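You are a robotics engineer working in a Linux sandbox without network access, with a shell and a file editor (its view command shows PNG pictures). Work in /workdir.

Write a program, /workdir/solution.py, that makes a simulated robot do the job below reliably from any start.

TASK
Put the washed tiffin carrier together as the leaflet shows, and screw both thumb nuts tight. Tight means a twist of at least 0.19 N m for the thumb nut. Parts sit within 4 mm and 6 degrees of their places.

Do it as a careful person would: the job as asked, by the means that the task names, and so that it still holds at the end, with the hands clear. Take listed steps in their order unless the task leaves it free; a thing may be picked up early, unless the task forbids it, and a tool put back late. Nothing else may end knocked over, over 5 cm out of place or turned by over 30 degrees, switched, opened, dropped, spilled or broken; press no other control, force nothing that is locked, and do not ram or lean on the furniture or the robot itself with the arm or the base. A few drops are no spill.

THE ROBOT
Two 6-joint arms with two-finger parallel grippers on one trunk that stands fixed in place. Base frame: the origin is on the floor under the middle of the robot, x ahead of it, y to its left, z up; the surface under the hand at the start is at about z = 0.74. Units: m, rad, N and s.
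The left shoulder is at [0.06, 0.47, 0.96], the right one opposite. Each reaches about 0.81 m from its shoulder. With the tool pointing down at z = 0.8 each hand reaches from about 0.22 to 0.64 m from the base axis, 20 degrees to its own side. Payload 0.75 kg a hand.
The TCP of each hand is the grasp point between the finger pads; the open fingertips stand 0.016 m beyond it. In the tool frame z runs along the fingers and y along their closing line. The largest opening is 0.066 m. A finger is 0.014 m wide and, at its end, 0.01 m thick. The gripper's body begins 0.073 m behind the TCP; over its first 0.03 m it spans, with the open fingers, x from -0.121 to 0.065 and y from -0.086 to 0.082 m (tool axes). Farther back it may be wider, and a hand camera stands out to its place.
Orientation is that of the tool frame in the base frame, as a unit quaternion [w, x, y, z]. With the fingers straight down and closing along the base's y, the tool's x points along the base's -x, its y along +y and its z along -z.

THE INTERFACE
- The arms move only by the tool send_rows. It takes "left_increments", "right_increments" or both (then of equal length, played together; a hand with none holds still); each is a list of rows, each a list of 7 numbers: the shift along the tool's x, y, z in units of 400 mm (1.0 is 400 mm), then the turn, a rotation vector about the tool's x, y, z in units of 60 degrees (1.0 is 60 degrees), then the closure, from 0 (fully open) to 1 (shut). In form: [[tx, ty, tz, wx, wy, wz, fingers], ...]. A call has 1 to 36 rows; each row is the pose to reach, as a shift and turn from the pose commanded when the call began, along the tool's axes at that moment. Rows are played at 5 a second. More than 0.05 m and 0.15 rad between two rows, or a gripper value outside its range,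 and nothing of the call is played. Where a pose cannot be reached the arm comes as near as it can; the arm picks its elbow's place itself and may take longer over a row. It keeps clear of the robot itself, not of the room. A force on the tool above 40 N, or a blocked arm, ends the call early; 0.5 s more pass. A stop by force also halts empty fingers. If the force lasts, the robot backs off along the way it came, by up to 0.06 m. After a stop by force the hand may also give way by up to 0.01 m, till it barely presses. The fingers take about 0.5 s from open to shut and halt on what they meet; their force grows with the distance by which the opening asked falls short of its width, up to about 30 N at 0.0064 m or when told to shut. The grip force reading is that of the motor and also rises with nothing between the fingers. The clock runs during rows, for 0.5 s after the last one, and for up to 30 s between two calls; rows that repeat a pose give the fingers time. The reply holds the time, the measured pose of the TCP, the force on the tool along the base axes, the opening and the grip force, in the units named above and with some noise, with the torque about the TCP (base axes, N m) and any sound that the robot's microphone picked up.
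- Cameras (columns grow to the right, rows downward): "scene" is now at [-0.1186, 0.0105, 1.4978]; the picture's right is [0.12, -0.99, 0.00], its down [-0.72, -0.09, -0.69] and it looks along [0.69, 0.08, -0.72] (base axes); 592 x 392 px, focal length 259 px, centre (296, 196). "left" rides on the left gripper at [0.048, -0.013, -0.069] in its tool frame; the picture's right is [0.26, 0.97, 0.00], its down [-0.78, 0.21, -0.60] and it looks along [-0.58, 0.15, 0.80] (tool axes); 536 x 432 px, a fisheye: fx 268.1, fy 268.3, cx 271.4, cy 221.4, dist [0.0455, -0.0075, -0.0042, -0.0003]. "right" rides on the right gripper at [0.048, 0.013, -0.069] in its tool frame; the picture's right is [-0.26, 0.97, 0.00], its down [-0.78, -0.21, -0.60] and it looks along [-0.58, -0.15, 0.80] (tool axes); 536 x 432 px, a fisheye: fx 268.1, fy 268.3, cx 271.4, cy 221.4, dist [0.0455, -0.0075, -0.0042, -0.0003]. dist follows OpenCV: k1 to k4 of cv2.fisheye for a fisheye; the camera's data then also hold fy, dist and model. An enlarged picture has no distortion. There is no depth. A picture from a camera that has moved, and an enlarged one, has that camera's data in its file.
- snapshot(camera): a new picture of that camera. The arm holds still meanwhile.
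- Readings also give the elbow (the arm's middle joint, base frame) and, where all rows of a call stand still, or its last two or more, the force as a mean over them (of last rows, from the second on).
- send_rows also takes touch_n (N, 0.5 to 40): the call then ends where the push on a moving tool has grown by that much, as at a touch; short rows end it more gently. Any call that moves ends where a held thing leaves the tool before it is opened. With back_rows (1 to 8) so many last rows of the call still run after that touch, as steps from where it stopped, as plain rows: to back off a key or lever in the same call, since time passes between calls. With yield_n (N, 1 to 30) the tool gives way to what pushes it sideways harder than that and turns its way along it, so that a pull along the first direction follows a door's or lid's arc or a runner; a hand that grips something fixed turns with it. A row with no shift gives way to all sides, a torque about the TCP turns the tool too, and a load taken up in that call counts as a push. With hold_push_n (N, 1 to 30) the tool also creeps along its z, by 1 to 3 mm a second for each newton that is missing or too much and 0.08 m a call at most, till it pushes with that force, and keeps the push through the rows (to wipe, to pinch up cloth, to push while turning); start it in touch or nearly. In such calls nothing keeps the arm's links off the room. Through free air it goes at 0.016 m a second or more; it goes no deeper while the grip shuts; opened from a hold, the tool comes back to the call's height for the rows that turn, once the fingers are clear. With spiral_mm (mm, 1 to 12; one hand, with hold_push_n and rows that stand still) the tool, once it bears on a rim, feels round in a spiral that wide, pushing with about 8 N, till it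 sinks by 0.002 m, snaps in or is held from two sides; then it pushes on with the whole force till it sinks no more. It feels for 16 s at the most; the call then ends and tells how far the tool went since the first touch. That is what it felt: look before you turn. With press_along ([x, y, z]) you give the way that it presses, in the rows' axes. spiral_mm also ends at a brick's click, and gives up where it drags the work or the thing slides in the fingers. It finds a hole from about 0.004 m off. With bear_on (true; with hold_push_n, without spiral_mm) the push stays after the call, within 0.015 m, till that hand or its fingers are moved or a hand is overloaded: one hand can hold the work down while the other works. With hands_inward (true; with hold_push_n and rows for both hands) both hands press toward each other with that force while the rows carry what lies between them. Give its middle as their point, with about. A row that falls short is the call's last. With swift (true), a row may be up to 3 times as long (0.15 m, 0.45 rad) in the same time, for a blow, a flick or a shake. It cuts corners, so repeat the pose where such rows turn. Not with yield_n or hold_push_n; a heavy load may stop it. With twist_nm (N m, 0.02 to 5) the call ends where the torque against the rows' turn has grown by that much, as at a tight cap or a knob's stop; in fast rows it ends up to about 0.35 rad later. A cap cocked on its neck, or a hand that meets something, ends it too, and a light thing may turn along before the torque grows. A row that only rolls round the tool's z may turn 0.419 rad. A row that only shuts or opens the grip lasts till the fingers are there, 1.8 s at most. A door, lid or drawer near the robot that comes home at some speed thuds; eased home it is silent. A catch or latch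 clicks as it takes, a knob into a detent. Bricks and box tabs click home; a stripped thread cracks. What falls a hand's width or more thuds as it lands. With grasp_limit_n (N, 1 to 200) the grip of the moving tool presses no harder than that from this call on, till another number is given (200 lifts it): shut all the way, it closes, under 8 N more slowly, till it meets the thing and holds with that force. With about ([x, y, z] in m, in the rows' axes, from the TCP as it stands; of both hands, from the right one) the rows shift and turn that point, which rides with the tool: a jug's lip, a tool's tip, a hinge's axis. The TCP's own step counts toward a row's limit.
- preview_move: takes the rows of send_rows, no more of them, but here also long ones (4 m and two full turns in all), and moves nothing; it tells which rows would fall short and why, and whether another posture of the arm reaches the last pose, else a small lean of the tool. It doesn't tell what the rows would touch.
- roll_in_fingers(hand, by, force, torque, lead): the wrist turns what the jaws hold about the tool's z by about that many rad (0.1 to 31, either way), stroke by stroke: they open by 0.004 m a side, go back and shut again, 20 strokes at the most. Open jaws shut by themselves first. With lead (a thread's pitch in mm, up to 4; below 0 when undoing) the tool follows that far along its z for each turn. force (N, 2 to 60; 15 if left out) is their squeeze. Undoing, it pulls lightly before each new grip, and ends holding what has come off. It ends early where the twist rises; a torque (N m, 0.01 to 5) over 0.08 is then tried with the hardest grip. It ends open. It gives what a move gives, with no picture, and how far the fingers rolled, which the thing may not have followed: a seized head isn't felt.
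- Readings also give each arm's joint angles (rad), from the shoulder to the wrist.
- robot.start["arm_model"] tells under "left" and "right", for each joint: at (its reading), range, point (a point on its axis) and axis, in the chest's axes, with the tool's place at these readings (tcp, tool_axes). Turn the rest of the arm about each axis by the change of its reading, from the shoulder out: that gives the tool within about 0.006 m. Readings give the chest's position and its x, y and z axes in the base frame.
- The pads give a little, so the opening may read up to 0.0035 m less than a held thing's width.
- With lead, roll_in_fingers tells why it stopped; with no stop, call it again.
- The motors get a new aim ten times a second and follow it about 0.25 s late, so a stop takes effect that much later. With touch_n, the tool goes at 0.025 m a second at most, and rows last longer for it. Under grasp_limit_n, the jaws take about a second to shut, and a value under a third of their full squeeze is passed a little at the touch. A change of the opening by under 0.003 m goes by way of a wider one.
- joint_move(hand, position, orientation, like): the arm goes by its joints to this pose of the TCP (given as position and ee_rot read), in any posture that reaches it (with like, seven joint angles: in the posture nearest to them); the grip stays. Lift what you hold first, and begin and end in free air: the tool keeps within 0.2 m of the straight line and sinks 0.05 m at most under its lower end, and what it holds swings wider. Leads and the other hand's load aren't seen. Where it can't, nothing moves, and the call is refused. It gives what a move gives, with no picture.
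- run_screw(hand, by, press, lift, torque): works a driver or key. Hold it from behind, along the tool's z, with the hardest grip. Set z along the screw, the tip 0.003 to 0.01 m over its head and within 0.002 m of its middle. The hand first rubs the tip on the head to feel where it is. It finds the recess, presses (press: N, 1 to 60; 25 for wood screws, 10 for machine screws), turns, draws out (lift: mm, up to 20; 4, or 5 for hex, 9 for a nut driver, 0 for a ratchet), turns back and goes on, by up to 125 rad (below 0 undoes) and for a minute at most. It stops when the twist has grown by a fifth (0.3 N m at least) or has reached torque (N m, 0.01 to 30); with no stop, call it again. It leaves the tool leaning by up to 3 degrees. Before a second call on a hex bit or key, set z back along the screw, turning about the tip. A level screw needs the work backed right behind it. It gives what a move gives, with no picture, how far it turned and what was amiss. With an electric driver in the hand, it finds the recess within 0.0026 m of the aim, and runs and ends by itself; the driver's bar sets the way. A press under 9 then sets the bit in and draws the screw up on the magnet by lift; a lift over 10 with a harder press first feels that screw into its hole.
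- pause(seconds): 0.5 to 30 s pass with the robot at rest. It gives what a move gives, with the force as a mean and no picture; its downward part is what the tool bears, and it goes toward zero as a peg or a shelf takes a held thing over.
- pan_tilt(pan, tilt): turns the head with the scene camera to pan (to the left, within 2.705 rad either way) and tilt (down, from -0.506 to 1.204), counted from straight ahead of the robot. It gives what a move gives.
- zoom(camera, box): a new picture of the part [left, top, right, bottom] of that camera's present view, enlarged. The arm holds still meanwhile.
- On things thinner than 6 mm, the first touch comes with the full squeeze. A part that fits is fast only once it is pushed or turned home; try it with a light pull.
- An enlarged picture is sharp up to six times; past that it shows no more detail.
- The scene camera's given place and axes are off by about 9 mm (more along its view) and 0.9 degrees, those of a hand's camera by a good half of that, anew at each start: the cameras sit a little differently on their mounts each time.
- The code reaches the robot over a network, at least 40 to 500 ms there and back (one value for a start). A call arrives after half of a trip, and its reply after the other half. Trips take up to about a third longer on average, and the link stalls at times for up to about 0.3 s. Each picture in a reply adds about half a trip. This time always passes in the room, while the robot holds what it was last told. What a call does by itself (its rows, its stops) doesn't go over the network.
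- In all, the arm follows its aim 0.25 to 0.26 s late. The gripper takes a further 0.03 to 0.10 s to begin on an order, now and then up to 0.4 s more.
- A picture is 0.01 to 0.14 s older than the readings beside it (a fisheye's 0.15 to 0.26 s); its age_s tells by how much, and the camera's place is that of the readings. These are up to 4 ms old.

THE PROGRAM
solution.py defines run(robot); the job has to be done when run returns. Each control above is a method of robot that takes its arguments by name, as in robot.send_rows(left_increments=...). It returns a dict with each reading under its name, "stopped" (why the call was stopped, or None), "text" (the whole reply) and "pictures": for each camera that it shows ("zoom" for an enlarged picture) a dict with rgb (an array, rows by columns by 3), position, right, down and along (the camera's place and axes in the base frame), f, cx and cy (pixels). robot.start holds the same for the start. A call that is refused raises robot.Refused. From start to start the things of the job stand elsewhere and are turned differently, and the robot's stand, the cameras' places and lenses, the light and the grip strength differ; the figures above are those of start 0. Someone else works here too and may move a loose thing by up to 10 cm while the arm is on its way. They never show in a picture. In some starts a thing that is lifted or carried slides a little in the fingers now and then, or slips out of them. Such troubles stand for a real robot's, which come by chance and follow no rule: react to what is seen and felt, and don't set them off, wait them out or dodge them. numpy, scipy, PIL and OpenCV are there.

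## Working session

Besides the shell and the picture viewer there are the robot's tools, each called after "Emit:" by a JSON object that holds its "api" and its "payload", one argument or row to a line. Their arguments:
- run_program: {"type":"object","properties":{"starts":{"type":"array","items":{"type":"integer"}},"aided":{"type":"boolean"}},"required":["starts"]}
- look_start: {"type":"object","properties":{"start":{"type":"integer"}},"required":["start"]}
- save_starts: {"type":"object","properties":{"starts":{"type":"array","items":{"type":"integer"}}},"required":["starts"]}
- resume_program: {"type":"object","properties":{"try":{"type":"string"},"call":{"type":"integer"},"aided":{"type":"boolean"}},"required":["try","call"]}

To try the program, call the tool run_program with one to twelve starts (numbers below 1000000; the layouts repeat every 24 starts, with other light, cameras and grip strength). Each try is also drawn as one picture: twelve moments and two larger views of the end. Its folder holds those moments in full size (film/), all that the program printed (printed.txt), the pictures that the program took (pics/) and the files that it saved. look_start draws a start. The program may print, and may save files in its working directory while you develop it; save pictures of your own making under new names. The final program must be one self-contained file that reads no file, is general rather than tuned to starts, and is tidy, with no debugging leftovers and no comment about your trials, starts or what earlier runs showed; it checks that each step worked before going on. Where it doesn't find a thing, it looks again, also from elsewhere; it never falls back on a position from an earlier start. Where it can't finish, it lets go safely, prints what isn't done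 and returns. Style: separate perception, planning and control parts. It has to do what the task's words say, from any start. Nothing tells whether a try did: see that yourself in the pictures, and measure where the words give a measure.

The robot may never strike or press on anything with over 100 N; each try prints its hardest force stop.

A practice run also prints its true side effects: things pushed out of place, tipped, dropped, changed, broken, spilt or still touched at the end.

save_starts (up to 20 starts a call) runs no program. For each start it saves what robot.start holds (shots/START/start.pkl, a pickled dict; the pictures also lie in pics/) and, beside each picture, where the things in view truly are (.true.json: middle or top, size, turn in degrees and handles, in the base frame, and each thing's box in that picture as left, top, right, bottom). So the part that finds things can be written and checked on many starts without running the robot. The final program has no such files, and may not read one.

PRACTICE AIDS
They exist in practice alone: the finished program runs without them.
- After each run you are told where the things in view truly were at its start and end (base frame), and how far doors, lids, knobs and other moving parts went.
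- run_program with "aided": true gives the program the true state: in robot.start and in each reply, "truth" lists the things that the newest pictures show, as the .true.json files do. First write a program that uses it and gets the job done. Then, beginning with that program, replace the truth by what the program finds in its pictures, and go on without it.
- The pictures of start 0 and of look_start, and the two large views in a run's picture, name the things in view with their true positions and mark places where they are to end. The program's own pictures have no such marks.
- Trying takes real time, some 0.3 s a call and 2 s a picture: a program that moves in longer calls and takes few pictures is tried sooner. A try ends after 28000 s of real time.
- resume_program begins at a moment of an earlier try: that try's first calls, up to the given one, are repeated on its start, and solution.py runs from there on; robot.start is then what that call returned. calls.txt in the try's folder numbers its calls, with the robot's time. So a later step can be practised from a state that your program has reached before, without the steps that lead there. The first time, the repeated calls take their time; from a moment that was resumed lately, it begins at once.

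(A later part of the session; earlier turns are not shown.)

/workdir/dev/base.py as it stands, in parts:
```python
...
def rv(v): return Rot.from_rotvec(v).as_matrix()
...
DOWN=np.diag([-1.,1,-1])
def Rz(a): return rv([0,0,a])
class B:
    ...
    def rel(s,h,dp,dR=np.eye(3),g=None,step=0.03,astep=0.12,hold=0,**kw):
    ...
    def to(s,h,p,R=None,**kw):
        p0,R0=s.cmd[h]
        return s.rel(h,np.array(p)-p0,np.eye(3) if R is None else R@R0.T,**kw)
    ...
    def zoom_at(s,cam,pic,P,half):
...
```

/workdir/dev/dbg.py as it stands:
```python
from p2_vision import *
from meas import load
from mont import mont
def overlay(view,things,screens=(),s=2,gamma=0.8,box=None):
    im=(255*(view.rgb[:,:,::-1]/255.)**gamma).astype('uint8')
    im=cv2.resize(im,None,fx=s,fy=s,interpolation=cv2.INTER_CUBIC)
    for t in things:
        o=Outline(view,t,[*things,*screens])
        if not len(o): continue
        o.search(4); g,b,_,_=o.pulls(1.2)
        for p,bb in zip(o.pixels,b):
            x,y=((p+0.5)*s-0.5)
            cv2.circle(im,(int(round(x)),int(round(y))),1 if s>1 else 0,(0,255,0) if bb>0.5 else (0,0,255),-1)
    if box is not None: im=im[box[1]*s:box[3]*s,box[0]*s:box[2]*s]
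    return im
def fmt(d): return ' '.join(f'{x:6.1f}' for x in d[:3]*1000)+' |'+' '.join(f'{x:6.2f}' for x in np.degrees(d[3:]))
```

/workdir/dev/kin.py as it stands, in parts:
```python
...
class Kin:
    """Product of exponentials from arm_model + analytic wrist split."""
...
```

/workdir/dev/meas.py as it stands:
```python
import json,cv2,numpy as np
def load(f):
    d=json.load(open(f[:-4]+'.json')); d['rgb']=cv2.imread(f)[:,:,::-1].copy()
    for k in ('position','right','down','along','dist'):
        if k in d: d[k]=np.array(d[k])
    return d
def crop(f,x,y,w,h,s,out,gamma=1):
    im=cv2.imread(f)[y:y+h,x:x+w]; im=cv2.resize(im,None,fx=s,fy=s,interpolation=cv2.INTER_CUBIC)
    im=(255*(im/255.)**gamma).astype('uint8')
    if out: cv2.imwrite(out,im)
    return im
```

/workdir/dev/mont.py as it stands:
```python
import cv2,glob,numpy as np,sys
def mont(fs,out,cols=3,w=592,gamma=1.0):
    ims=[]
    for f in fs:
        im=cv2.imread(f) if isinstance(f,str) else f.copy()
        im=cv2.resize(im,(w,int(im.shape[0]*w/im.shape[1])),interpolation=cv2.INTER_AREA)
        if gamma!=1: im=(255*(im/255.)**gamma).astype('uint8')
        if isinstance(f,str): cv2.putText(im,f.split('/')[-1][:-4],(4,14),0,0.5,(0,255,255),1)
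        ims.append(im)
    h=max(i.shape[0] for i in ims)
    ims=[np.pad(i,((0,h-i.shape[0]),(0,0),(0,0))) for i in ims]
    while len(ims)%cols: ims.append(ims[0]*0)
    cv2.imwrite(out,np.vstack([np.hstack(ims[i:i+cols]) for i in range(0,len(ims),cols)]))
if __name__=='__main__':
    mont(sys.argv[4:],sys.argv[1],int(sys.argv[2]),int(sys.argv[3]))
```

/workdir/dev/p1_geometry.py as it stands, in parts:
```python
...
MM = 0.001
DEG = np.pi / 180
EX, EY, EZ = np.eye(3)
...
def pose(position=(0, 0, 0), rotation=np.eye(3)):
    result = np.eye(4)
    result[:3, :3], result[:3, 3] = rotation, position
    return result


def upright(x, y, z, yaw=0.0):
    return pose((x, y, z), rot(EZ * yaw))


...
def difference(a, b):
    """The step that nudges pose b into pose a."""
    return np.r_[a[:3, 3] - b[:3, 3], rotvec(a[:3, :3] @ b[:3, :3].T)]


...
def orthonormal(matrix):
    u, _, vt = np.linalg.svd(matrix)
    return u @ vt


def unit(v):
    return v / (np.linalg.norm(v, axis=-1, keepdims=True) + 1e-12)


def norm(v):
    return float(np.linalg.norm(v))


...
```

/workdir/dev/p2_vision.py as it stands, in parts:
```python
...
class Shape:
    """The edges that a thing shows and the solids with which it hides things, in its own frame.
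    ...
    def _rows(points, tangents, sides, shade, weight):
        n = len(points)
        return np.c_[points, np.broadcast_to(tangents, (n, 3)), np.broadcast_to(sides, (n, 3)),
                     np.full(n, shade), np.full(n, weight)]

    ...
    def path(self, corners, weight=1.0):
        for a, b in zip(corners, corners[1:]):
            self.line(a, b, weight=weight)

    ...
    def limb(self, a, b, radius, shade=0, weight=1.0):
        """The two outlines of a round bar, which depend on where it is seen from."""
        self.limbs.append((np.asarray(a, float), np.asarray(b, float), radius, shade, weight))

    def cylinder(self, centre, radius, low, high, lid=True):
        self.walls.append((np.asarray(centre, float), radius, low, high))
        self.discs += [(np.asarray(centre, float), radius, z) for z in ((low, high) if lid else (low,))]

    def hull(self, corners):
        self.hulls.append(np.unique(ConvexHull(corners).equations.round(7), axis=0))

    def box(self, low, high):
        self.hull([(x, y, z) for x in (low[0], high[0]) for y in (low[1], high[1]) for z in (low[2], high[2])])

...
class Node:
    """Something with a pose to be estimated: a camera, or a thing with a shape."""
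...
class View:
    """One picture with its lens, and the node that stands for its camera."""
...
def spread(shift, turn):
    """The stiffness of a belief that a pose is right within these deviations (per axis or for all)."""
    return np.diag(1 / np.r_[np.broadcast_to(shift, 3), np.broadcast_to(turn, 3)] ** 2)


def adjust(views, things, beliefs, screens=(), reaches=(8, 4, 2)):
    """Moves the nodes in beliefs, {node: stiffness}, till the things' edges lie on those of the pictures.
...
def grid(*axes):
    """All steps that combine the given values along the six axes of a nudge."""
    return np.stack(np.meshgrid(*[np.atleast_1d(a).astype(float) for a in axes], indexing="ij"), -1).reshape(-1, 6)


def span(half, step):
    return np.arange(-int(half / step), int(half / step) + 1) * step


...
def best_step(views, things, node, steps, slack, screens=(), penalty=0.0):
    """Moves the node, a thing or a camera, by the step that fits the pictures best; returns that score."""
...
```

View /workdir/tmp/a.png

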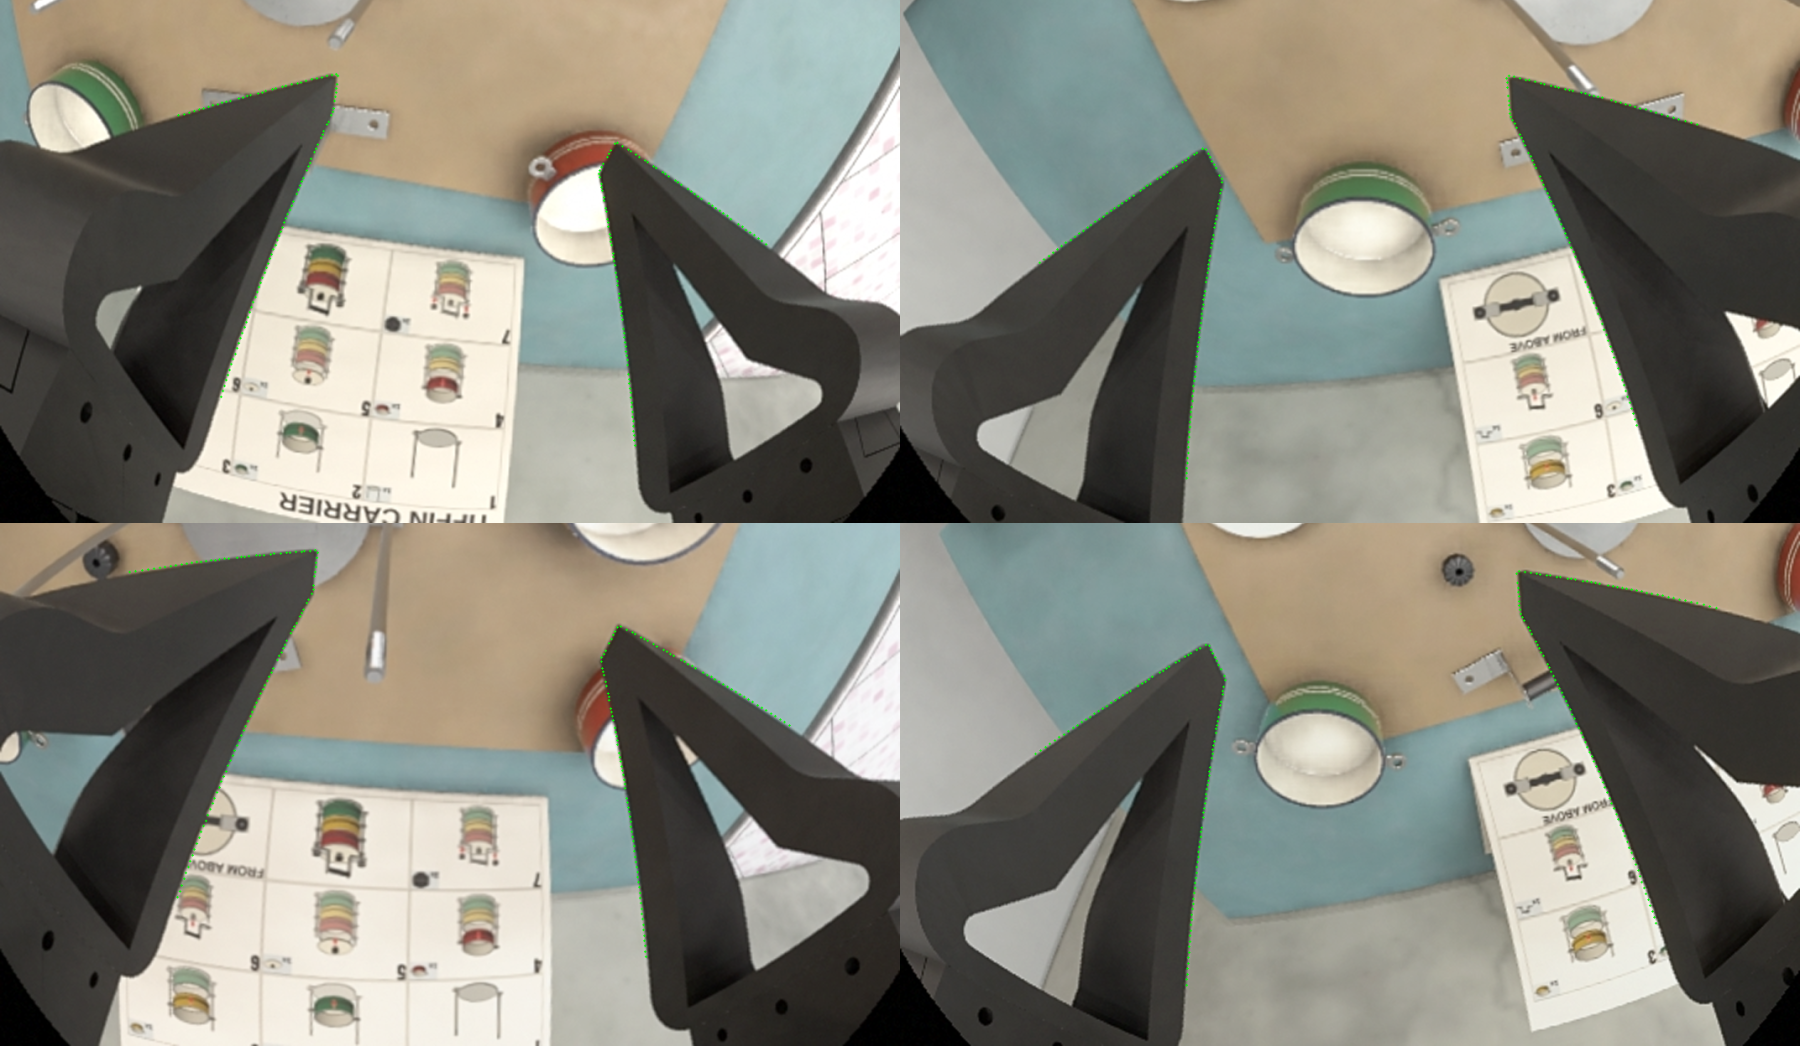

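```bash
cd /workdir
cat > dev/shapes_param.py <<'EOF'
from p2_vision import *
class Fixed(Shape):
    def _line(self,a,b,side,shade,weight):
        a,b=np.asarray(a,float),np.asarray(b,float); n=max(4,int(round(norm(b-a)/0.02))*20+8)
        self.k=getattr(self,'k',0)
        return self._rows(a+np.outer((np.arange(n)+0.5)/n,b-a),unit(b-a),side,shade,weight)
    def _line(self,a,b,side,shade,weight):
        a,b=np.asarray(a,float),np.asarray(b,float); n=60
        return self._rows(a+np.outer((np.arange(n)+0.5)/n,b-a),unit(b-a),side,shade,weight)
    def circle(self, centre, radius, shade=0, weight=1.0, arc=(0, 2 * np.pi), side=None):
        n=300 if radius>0.03 else 60
        angle = arc[0] + (np.arange(n) + 0.5) / n * (arc[1] - arc[0])
        out = np.c_[np.cos(angle), np.sin(angle), np.zeros(n)]
        self.samples = np.r_[self.samples, self._rows(centre + radius * out, np.cross(EZ, out), out if side is None else side, shade, weight)]
    def edges(self,eye):
        r=Shape.edges(self,eye); return np.c_[r,np.arange(len(r))]
P=lambda *a: np.array(a,float)*MM
G=dict(rod=73,rod_r=3,rod_h=181,thread=16,disc_r=64,disc_h=4,tab_w=11,tab_h=3.5,
 rim_ri=57.3,rim_ro=60.5,rim_zi=54,rim_zo=54,wall_r=60,lug_z=44,lug_t=4,lug_ro=10,lug_ri=5,lug=73,s1=14,s2=20,sw=1,bot_z=5,
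 lid_r=61,lid_z=7,knob_r=11,knob_z=31,knob_lo=15,
 h_w=13,h_t=4,h_x=36,h_ut=3,h_hole=4,grip_r=8,grip_z=62,h_top=72,h_end=86,hole=73,
 nut_r=12.3,nut_z=17,nut_lo=4,nut_hole=3.3,nut_ro=12.7,col_r=8)
def frame(g,S=Shape):
    s=S(); s.circle(P(0,0,g['disc_h']),g['disc_r']*MM)
    s.cylinder((0,0),(g['disc_r']-0.4)*MM,0,(g['disc_h']-0.3)*MM)
    for k in (1,-1):
        w,h=g['tab_w'],g['tab_h']
        s.path([P(k*64,w,h),P(k*84,w,h),P(k*84,-w,h),P(k*64,-w,h)])
        s.limb(P(k*g['rod'],0,8),P(k*g['rod'],0,g['rod_h']-g['thread']),g['rod_r']*MM)
        s.limb(P(k*g['rod'],0,g['rod_h']-g['thread']),P(k*g['rod'],0,g['rod_h']-1),g['rod_r']*MM)
        s.circle(P(k*g['rod'],0,g['rod_h']),2.2*MM)
        s.cylinder(P(k*g['rod'],0),2.6*MM,0,(g['rod_h']-1)*MM)
    return s
def tin(g,S=Shape):
    s=S(); s.circle(P(0,0,g['rim_zi']),g['rim_ri']*MM,shade=-1)
    s.circle(P(0,0,g['rim_zo']),g['rim_ro']*MM,shade=1)
    s.limb(P(0,0,8),P(0,0,40),g['wall_r']*MM)
    for z in (g['s1'],g['s2']):
        s.circle(P(0,0,z-g['sw']),g['wall_r']*MM,shade=1,side=EZ); s.circle(P(0,0,z+g['sw']),g['wall_r']*MM,shade=-1,side=EZ)
    s.cylinder((0,0),58.8*MM,0.003,0.0535,lid=False); s.walls.append((np.zeros(2),57.8*MM,0.003,0.0535))
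    for k in (1,-1):
        c=P(k*g['lug'],0,g['lug_z']); a=0 if k>0 else np.pi
        s.circle(c,g['lug_ri']*MM); s.circle(c,g['lug_ro']*MM,arc=(a-2.4,a+2.4))
    return s
def lid(g,S=Shape):
    s=S(); s.circle(P(0,0,g['lid_z']),g['lid_r']*MM,shade=-1)
    s.circle(P(0,0,g['knob_z']),g['knob_r']*MM,shade=1)
    s.limb(P(0,0,g['knob_lo']),P(0,0,g['knob_z']),g['knob_r']*MM,shade=1)
    s.circle(P(0,0,g['knob_lo']),g['knob_r']*MM,shade=1)
    s.cylinder((0,0),(g['knob_r']-0.4)*MM,0,(g['knob_z']-0.3)*MM)
    return s
def handle(g,S=Shape):
    s=S(); w,t=g['h_w'],g['h_t']
    for k in (1,-1):
        x=g['h_x']
        s.path([P(k*(x+2),w,t),P(k*g['h_end'],w,t),P(k*g['h_end'],-w,t),P(k*(x+2),-w,t)])
        s.circle(P(k*g['hole'],0,t),g['h_hole']*MM)
        for xx in (x,x-g['h_ut']): s.path([P(k*xx,w,t+1),P(k*xx,w,g['h_top']),P(k*xx,-w,g['h_top']),P(k*xx,-w,t+1)])
        s.box(P(k*(x-g['h_ut']+.3),-w+.3,0),P(k*(x-.3),w-.3,g['h_top']-.3)); s.box(P(k*x,-w+.3,0),P(k*(g['h_end']-.3),w-.3,t-.3))
    x=g['h_x']-g['h_ut']-1
    s.limb(P(-x,0,g['grip_z']),P(x,0,g['grip_z']),g['grip_r']*MM,shade=1)
    s.hull([P(k*x,(g['grip_r']-.4)*np.cos(a),g['grip_z']+(g['grip_r']-.4)*np.sin(a)) for k in (1,-1) for a in np.arange(12)*np.pi/6])
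    return s
def nut(g,S=Shape):
    s=S(); s.circle(P(0,0,g['nut_z']),g['nut_r']*MM,shade=1); s.circle(P(0,0,g['nut_z']),g['nut_hole']*MM,shade=1)
    s.circle(P(0,0,g['nut_lo']),g['nut_ro']*MM,shade=1); s.limb(P(0,0,g['nut_lo']),P(0,0,g['nut_z']-1),g['nut_ro']*MM,shade=1)
    s.cylinder((0,0),11.8*MM,g['nut_lo']*MM,(g['nut_z']-.3)*MM)
    return s
def board(g,S=Shape):
    s=S(3*MM); s.path([P(330,180,0),P(-330,180,0),P(-330,-180,0),P(330,-180,0),P(330,180,0)]); return s
MAKE={'carrier frame':frame,'food tin':tin,'tin lid':lid,'carrying handle':handle,'thumb nut':nut,'brown draining board':board}
MOUNT={h:pose([0.0477,s*0.01265,-0.0696],orthonormal(np.array([[-s*.2563,-.7757,-.5767],[.9666,-s*.2057,-s*.1529],[0,-.5966,.8025]]))) for h,s in (('right',1),('left',-1))}
def truth_things(start,g=G,S=Shape):
    import json
    out=[]
    for t in json.load(open(f'/workdir/shots/{start%24}/pics/000_scene.true.json'))['things']:
        if t['name'] in MAKE:
            z=t['foot_top_z'][1 if 'board' in t['name'] else 0]
            n=Node(upright(*t['centre'][:2],z,t['yaw']*DEG),MAKE[t['name']](g,S)); n.name=t['name']; n.truth=t; out.append(n)
    return out
EOF
cat > tmp/cal1.py <<'EOF'
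import sys,pickle,glob; sys.path.insert(0,'dev')
from dbg import *; from shapes_param import *
fs=[f'runs/004_start18/pics/{n:03d}_zoom.png' for n in (6,7,8,9,11)]+[f'runs/006_start18/pics/00{n}_zoom.png' for n in (1,2,3,5)]
V=[View(load(f)) for f in fs]; cam=V[0].camera
for v in V: v.camera=cam
T=truth_things(18); c0=cam.pose
print(best_step(V[:5],T,cam,grid(0,0,0,span(.03,.003),span(.03,.003),span(.02,.005)),4))
adjust(V,T,{cam:spread(.01,DEG)},reaches=(10,6,4))
b={t:spread((.0005,.0005,.0001),(.001,.001,.5*DEG)) for t in T}; b[cam]=spread(.01,DEG)
adjust(V,T,b,reaches=(4,3,2))
print(fmt(difference(cam.pose,c0)))
mont([overlay(v,T) for v in V[:6]],'tmp/a.png',2,1000)
EOF
time python3 tmp/cal1.py
```

```text
0.6960511796771973
   4.4    4.4   -9.7 | -0.47  -0.48  -0.54
real	0m17.689s
user	0m17.255s
sys	0m1.189s
```

View /workdir/tmp/a.png

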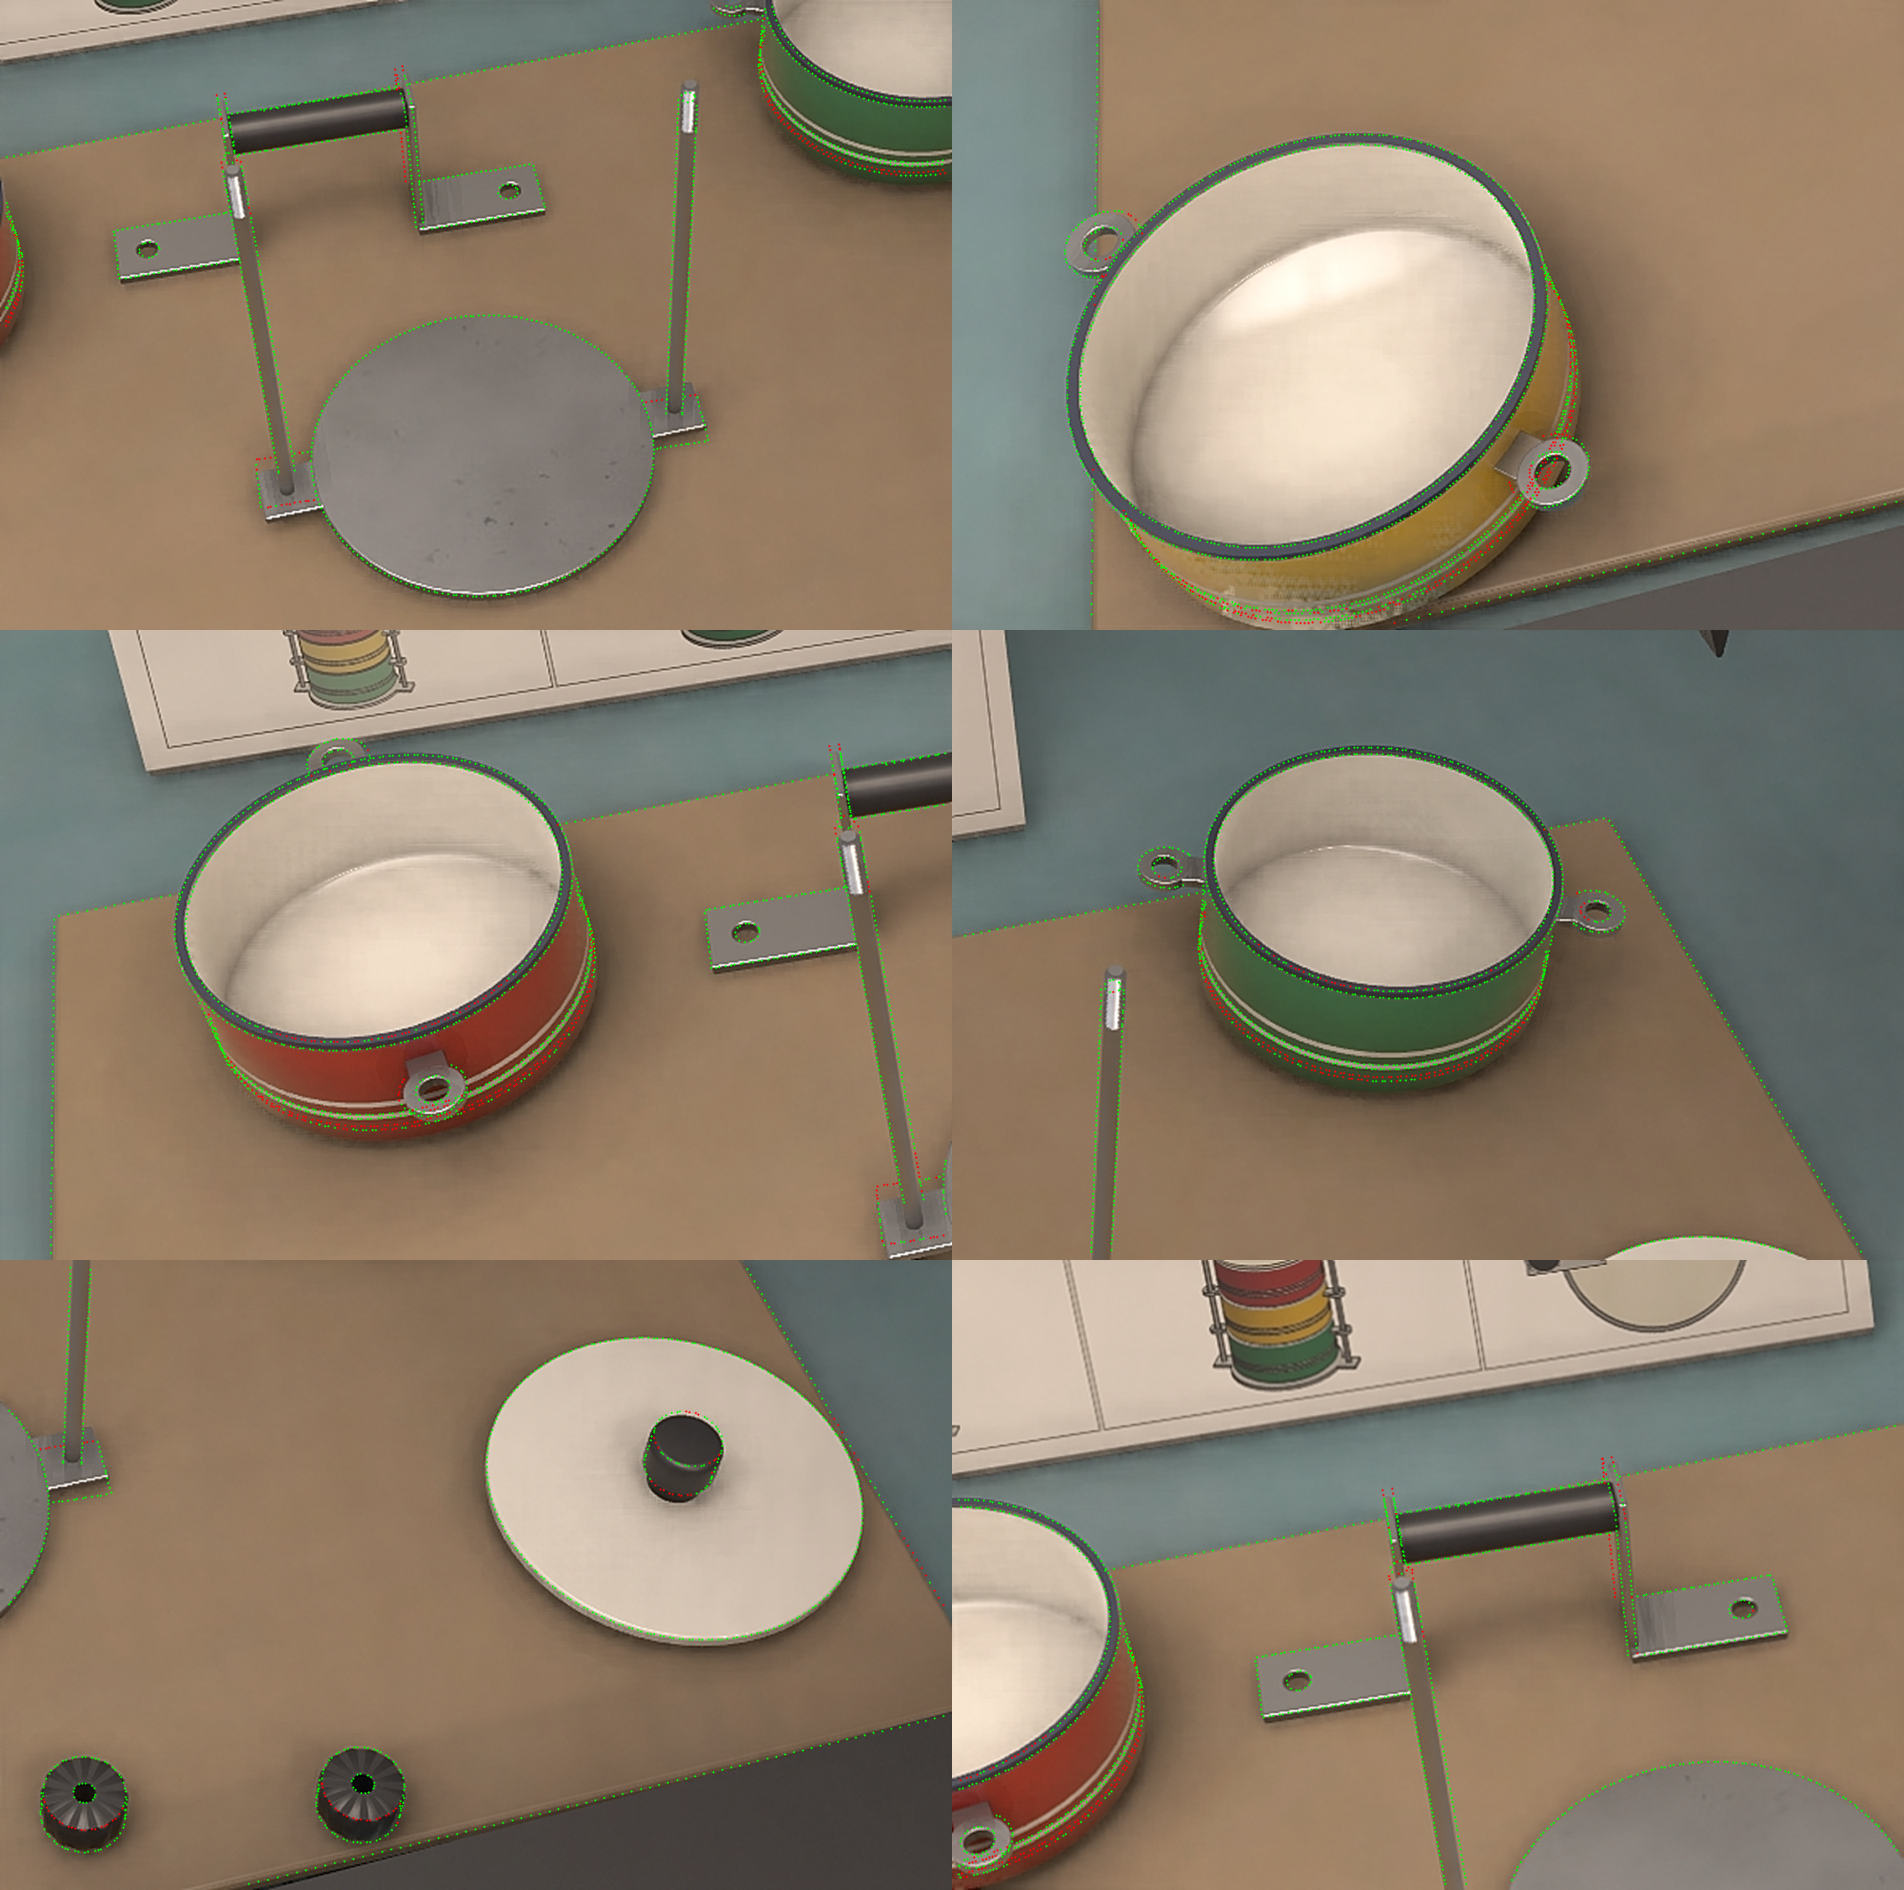

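```bash
cd /workdir && cat > solution.py <<'EOF'
import sys,os; sys.path.insert(0,'/workdir/dev')
from base import *
from kin import *
def run(robot):
    b=B(robot); D=[]
    T=robot.start['truth']; sc=robot.start['pictures']['scene']
    fr=[t for t in T if 'frame' in t['name']][0]['centre']
    for h,s in (('left',1),('right',-1)):
        p=b.pose(h)[0]; b.to(h,[p[0],p[1],1.02],DOWN); b.to(h,[0.3,s*0.62,1.02],DOWN)
    for t in T:
        if t['name'] in ('carrier frame','food tin','tin lid','carrying handle'):
            k=1.3 if 'frame' in t['name'] else 1
            D.append(dict(cam='scene',pics=[b.zoom_at('scene',sc,t['centre'],(k*49,k*32.5))],truth=T))
    def look(h,zooms=()):
        r=robot.snapshot(camera=h); pic=r['pictures'][h]
        D.append(dict(cam=h,pics=[pic]+[b.zoom_at(h,pic,x,s) for x,s in zooms],truth=r['truth'],last={k:v for k,v in b.last.items() if k.startswith(h)},cmd=b.cmd[h]))
    for h,s in (('left',1),('right',-1)):
        K=Kin(robot.start['arm_model'][h])
        b.to(h,[0.36,s*0.3,1.0],DOWN)
        for g in (0.3,0.6,0.9,0):
            b.rel(h,[0,0,0],g=g,hold=3); look(h)
        rng=np.random.RandomState(1)
        for yaw in (0,0.8,1.6,-0.8,-1.6,0):
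            b.to(h,[0.36,s*0.3,1.0],Rz(yaw)@DOWN); look(h)
        for p,yaw,tilt in (([0.3,s*0.05,0.99],0,[0,0,0]),([0.3,s*0.05,0.99],s*1.5,[0,0,0]),([0.45,s*0.15,0.99],0,[0,0,0]),([0.52,s*0.3,0.99],0,[0,0,0]),([0.52,s*0.3,0.88],0,[0,0,0]),
                           ([0.3,s*0.3,0.88],0,[0,0,0]),([0.3,s*0.3,0.88],0,[0,-0.5,0]),([0.4,s*0.3,0.9],0,[0.5,0,0]),([0.4,s*0.3,0.9],0,[-0.5,0,0]),([0.36,s*0.3,1.0],0,[0,0,0])):
            R=rv(tilt)@Rz(yaw)@DOWN
            b.to(h,p,R)
            eye=np.array(p)+R@[0.048,0,-0.069]; al=R@[-0.4,0,0.9]
            c=[t for t in T if t['name'] in ('carrier frame','food tin','tin lid','carrying handle','thumb nut')]
            c.sort(key=lambda t:-((np.array(t['centre'])-eye)@al)/np.linalg.norm(np.array(t['centre'])-eye))
            d=np.linalg.norm(np.array(c[0]['centre'])-eye)
            look(h,[(c[0]['centre'],float(np.clip(268*(c[0]['size'][0]*0.55+0.02)/d,45,150)))])
        b.to(h,[0.3,s*0.62,1.02],DOWN)
    pickle.dump(D,open('data.pkl','wb'))
EOF
```

```text
(no output)
```

Emit:
{"api": "run_program", "payload": {
  "starts": [0,3,19,22],
  "aided": true
}}

```text
start 0: the program ran to its end; ended at 137 s after 114 calls; force stops 0; side effects: none; picture: runs/008_start0/film.png
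truly, at the start (base frame, m): carrier frame middle [0.379, 0.065, 0.841], turned -90.0 degrees; food tin middle [0.56, -0.151, 0.777], turned 89.0 degrees; food tin middle [0.264, 0.29, 0.777], turned -68.0 degrees; food tin middle [0.539, 0.342, 0.777], turned 63.0 degrees; tin lid middle [0.274, -0.193, 0.766], turned 95.0 degrees; carrying handle middle [0.524, 0.065, 0.786], turned -87.0 degrees; thumb nut middle [0.248, -0.093, 0.758], turned 86.0 degrees; thumb nut middle [0.22, 0.145, 0.758], turned -110.0 degrees; brown draining board middle [0.399, 0.065, 0.745], turned -90.0 degrees; tiffin carrier leaflet middle [0.767, 0.111, 0.873], turned -87.0 degrees
truly, at the end (base frame, m): carrier frame middle [0.379, 0.065, 0.841], turned -90.0 degrees; food tin middle [0.56, -0.151, 0.777], turned 89.0 degrees; food tin middle [0.264, 0.29, 0.777], turned -68.0 degrees; food tin middle [0.539, 0.342, 0.777], turned 63.0 degrees; tin lid middle [0.274, -0.193, 0.766], turned 95.0 degrees; carrying handle middle [0.524, 0.065, 0.786], turned -87.0 degrees; thumb nut middle [0.248, -0.093, 0.758], turned 86.0 degrees; thumb nut middle [0.22, 0.145, 0.758], turned -110.0 degrees

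start 3: the program ran to its end; ended at 118 s after 114 calls; force stops 0; side effects: none; picture: runs/008_start3/film.png
truly, at the start (base frame, m): carrier frame middle [0.423, 0.004, 0.841], turned -89.0 degrees; food tin middle [0.553, -0.311, 0.777], turned -38.0 degrees; food tin middle [0.322, 0.197, 0.777], turned -75.0 degrees; food tin middle [0.551, 0.254, 0.777], turned 91.0 degrees; tin lid middle [0.353, -0.25, 0.766], turned 70.0 degrees; carrying handle middle [0.579, 0.048, 0.786], turned -81.0 degrees; thumb nut middle [0.328, -0.109, 0.758], turned 78.0 degrees; thumb nut middle [0.525, -0.03, 0.758], turned -171.0 degrees; brown draining board middle [0.443, 0.005, 0.745], turned -89.0 degrees; tiffin carrier leaflet middle [0.767, 0.048, 0.873], turned -90.0 degrees
truly, at the end (base frame, m): carrier frame middle [0.423, 0.004, 0.841], turned -89.0 degrees; food tin middle [0.553, -0.311, 0.777], turned -38.0 degrees; food tin middle [0.322, 0.197, 0.777], turned -75.0 degrees; food tin middle [0.551, 0.254, 0.777], turned 91.0 degrees; tin lid middle [0.353, -0.25, 0.766], turned 70.0 degrees; carrying handle middle [0.579, 0.048, 0.786], turned -81.0 degrees; thumb nut middle [0.328, -0.109, 0.758], turned 78.0 degrees; thumb nut middle [0.525, -0.03, 0.758], turned -171.0 degrees; steamer pot middle [0.372, 0.984, 0.827], turned -123.0 degrees

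start 19: the program ran to its end; ended at 112 s after 114 calls; force stops 0; side effects: none; picture: runs/008_start19/film.png
truly, at the start (base frame, m): carrier frame middle [0.425, 0.018, 0.841], turned -90.0 degrees; food tin middle [0.536, -0.297, 0.777], turned -77.0 degrees; food tin middle [0.321, 0.308, 0.777], turned -99.0 degrees; food tin middle [0.571, 0.246, 0.777], turned -145.0 degrees; tin lid middle [0.355, -0.263, 0.766], turned -11.0 degrees; carrying handle middle [0.599, -0.002, 0.786], turned -143.0 degrees; thumb nut middle [0.29, 0.127, 0.758], turned 159.0 degrees; thumb nut middle [0.29, -0.001, 0.758], turned 88.0 degrees; brown draining board middle [0.445, 0.018, 0.745], turned -90.0 degrees
truly, at the end (base frame, m): carrier frame middle [0.425, 0.018, 0.841], turned -90.0 degrees; food tin middle [0.536, -0.297, 0.777], turned -77.0 degrees; food tin middle [0.321, 0.308, 0.777], turned -99.0 degrees; food tin middle [0.571, 0.246, 0.777], turned -145.0 degrees; tin lid middle [0.355, -0.263, 0.766], turned -11.0 degrees; carrying handle middle [0.599, -0.002, 0.786], turned -143.0 degrees; thumb nut middle [0.29, 0.127, 0.758], turned 159.0 degrees; thumb nut middle [0.29, -0.001, 0.758], turned 88.0 degrees

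start 22: the program ran to its end; ended at 117 s after 114 calls; force stops 0; side effects: none; picture: runs/008_start22/film.png
truly, at the start (base frame, m): carrier frame middle [0.427, 0.023, 0.841], turned -91.0 degrees; food tin middle [0.578, -0.266, 0.777], turned 114.0 degrees; food tin middle [0.353, 0.338, 0.777], turned -14.0 degrees; food tin middle [0.593, 0.236, 0.777], turned -6.0 degrees; tin lid middle [0.372, -0.276, 0.766], turned -2.0 degrees; carrying handle middle [0.588, 0.063, 0.786], turned 81.0 degrees; thumb nut middle [0.269, -0.099, 0.758], turned -135.0 degrees; thumb nut middle [0.509, -0.093, 0.758], turned 142.0 degrees; brown draining board middle [0.447, 0.022, 0.745], turned -91.0 degrees; tiffin carrier leaflet middle [0.805, 0.156, 0.873], turned -89.0 degrees
truly, at the end (base frame, m): carrier frame middle [0.427, 0.023, 0.841], turned -91.0 degrees; food tin middle [0.578, -0.266, 0.777], turned 114.0 degrees; food tin middle [0.353, 0.338, 0.777], turned -14.0 degrees; food tin middle [0.593, 0.236, 0.777], turned -6.0 degrees; tin lid middle [0.372, -0.276, 0.766], turned -2.0 degrees; carrying handle middle [0.588, 0.063, 0.786], turned 81.0 degrees; thumb nut middle [0.269, -0.099, 0.758], turned -135.0 degrees; thumb nut middle [0.509, -0.093, 0.758], turned 142.0 degrees
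```

```bash
ls /workdir/runs
```

```text
002_start1
004_start18
005_start18
006_start18
007_start18
008_start0
008_start19
008_start22
008_start3
```

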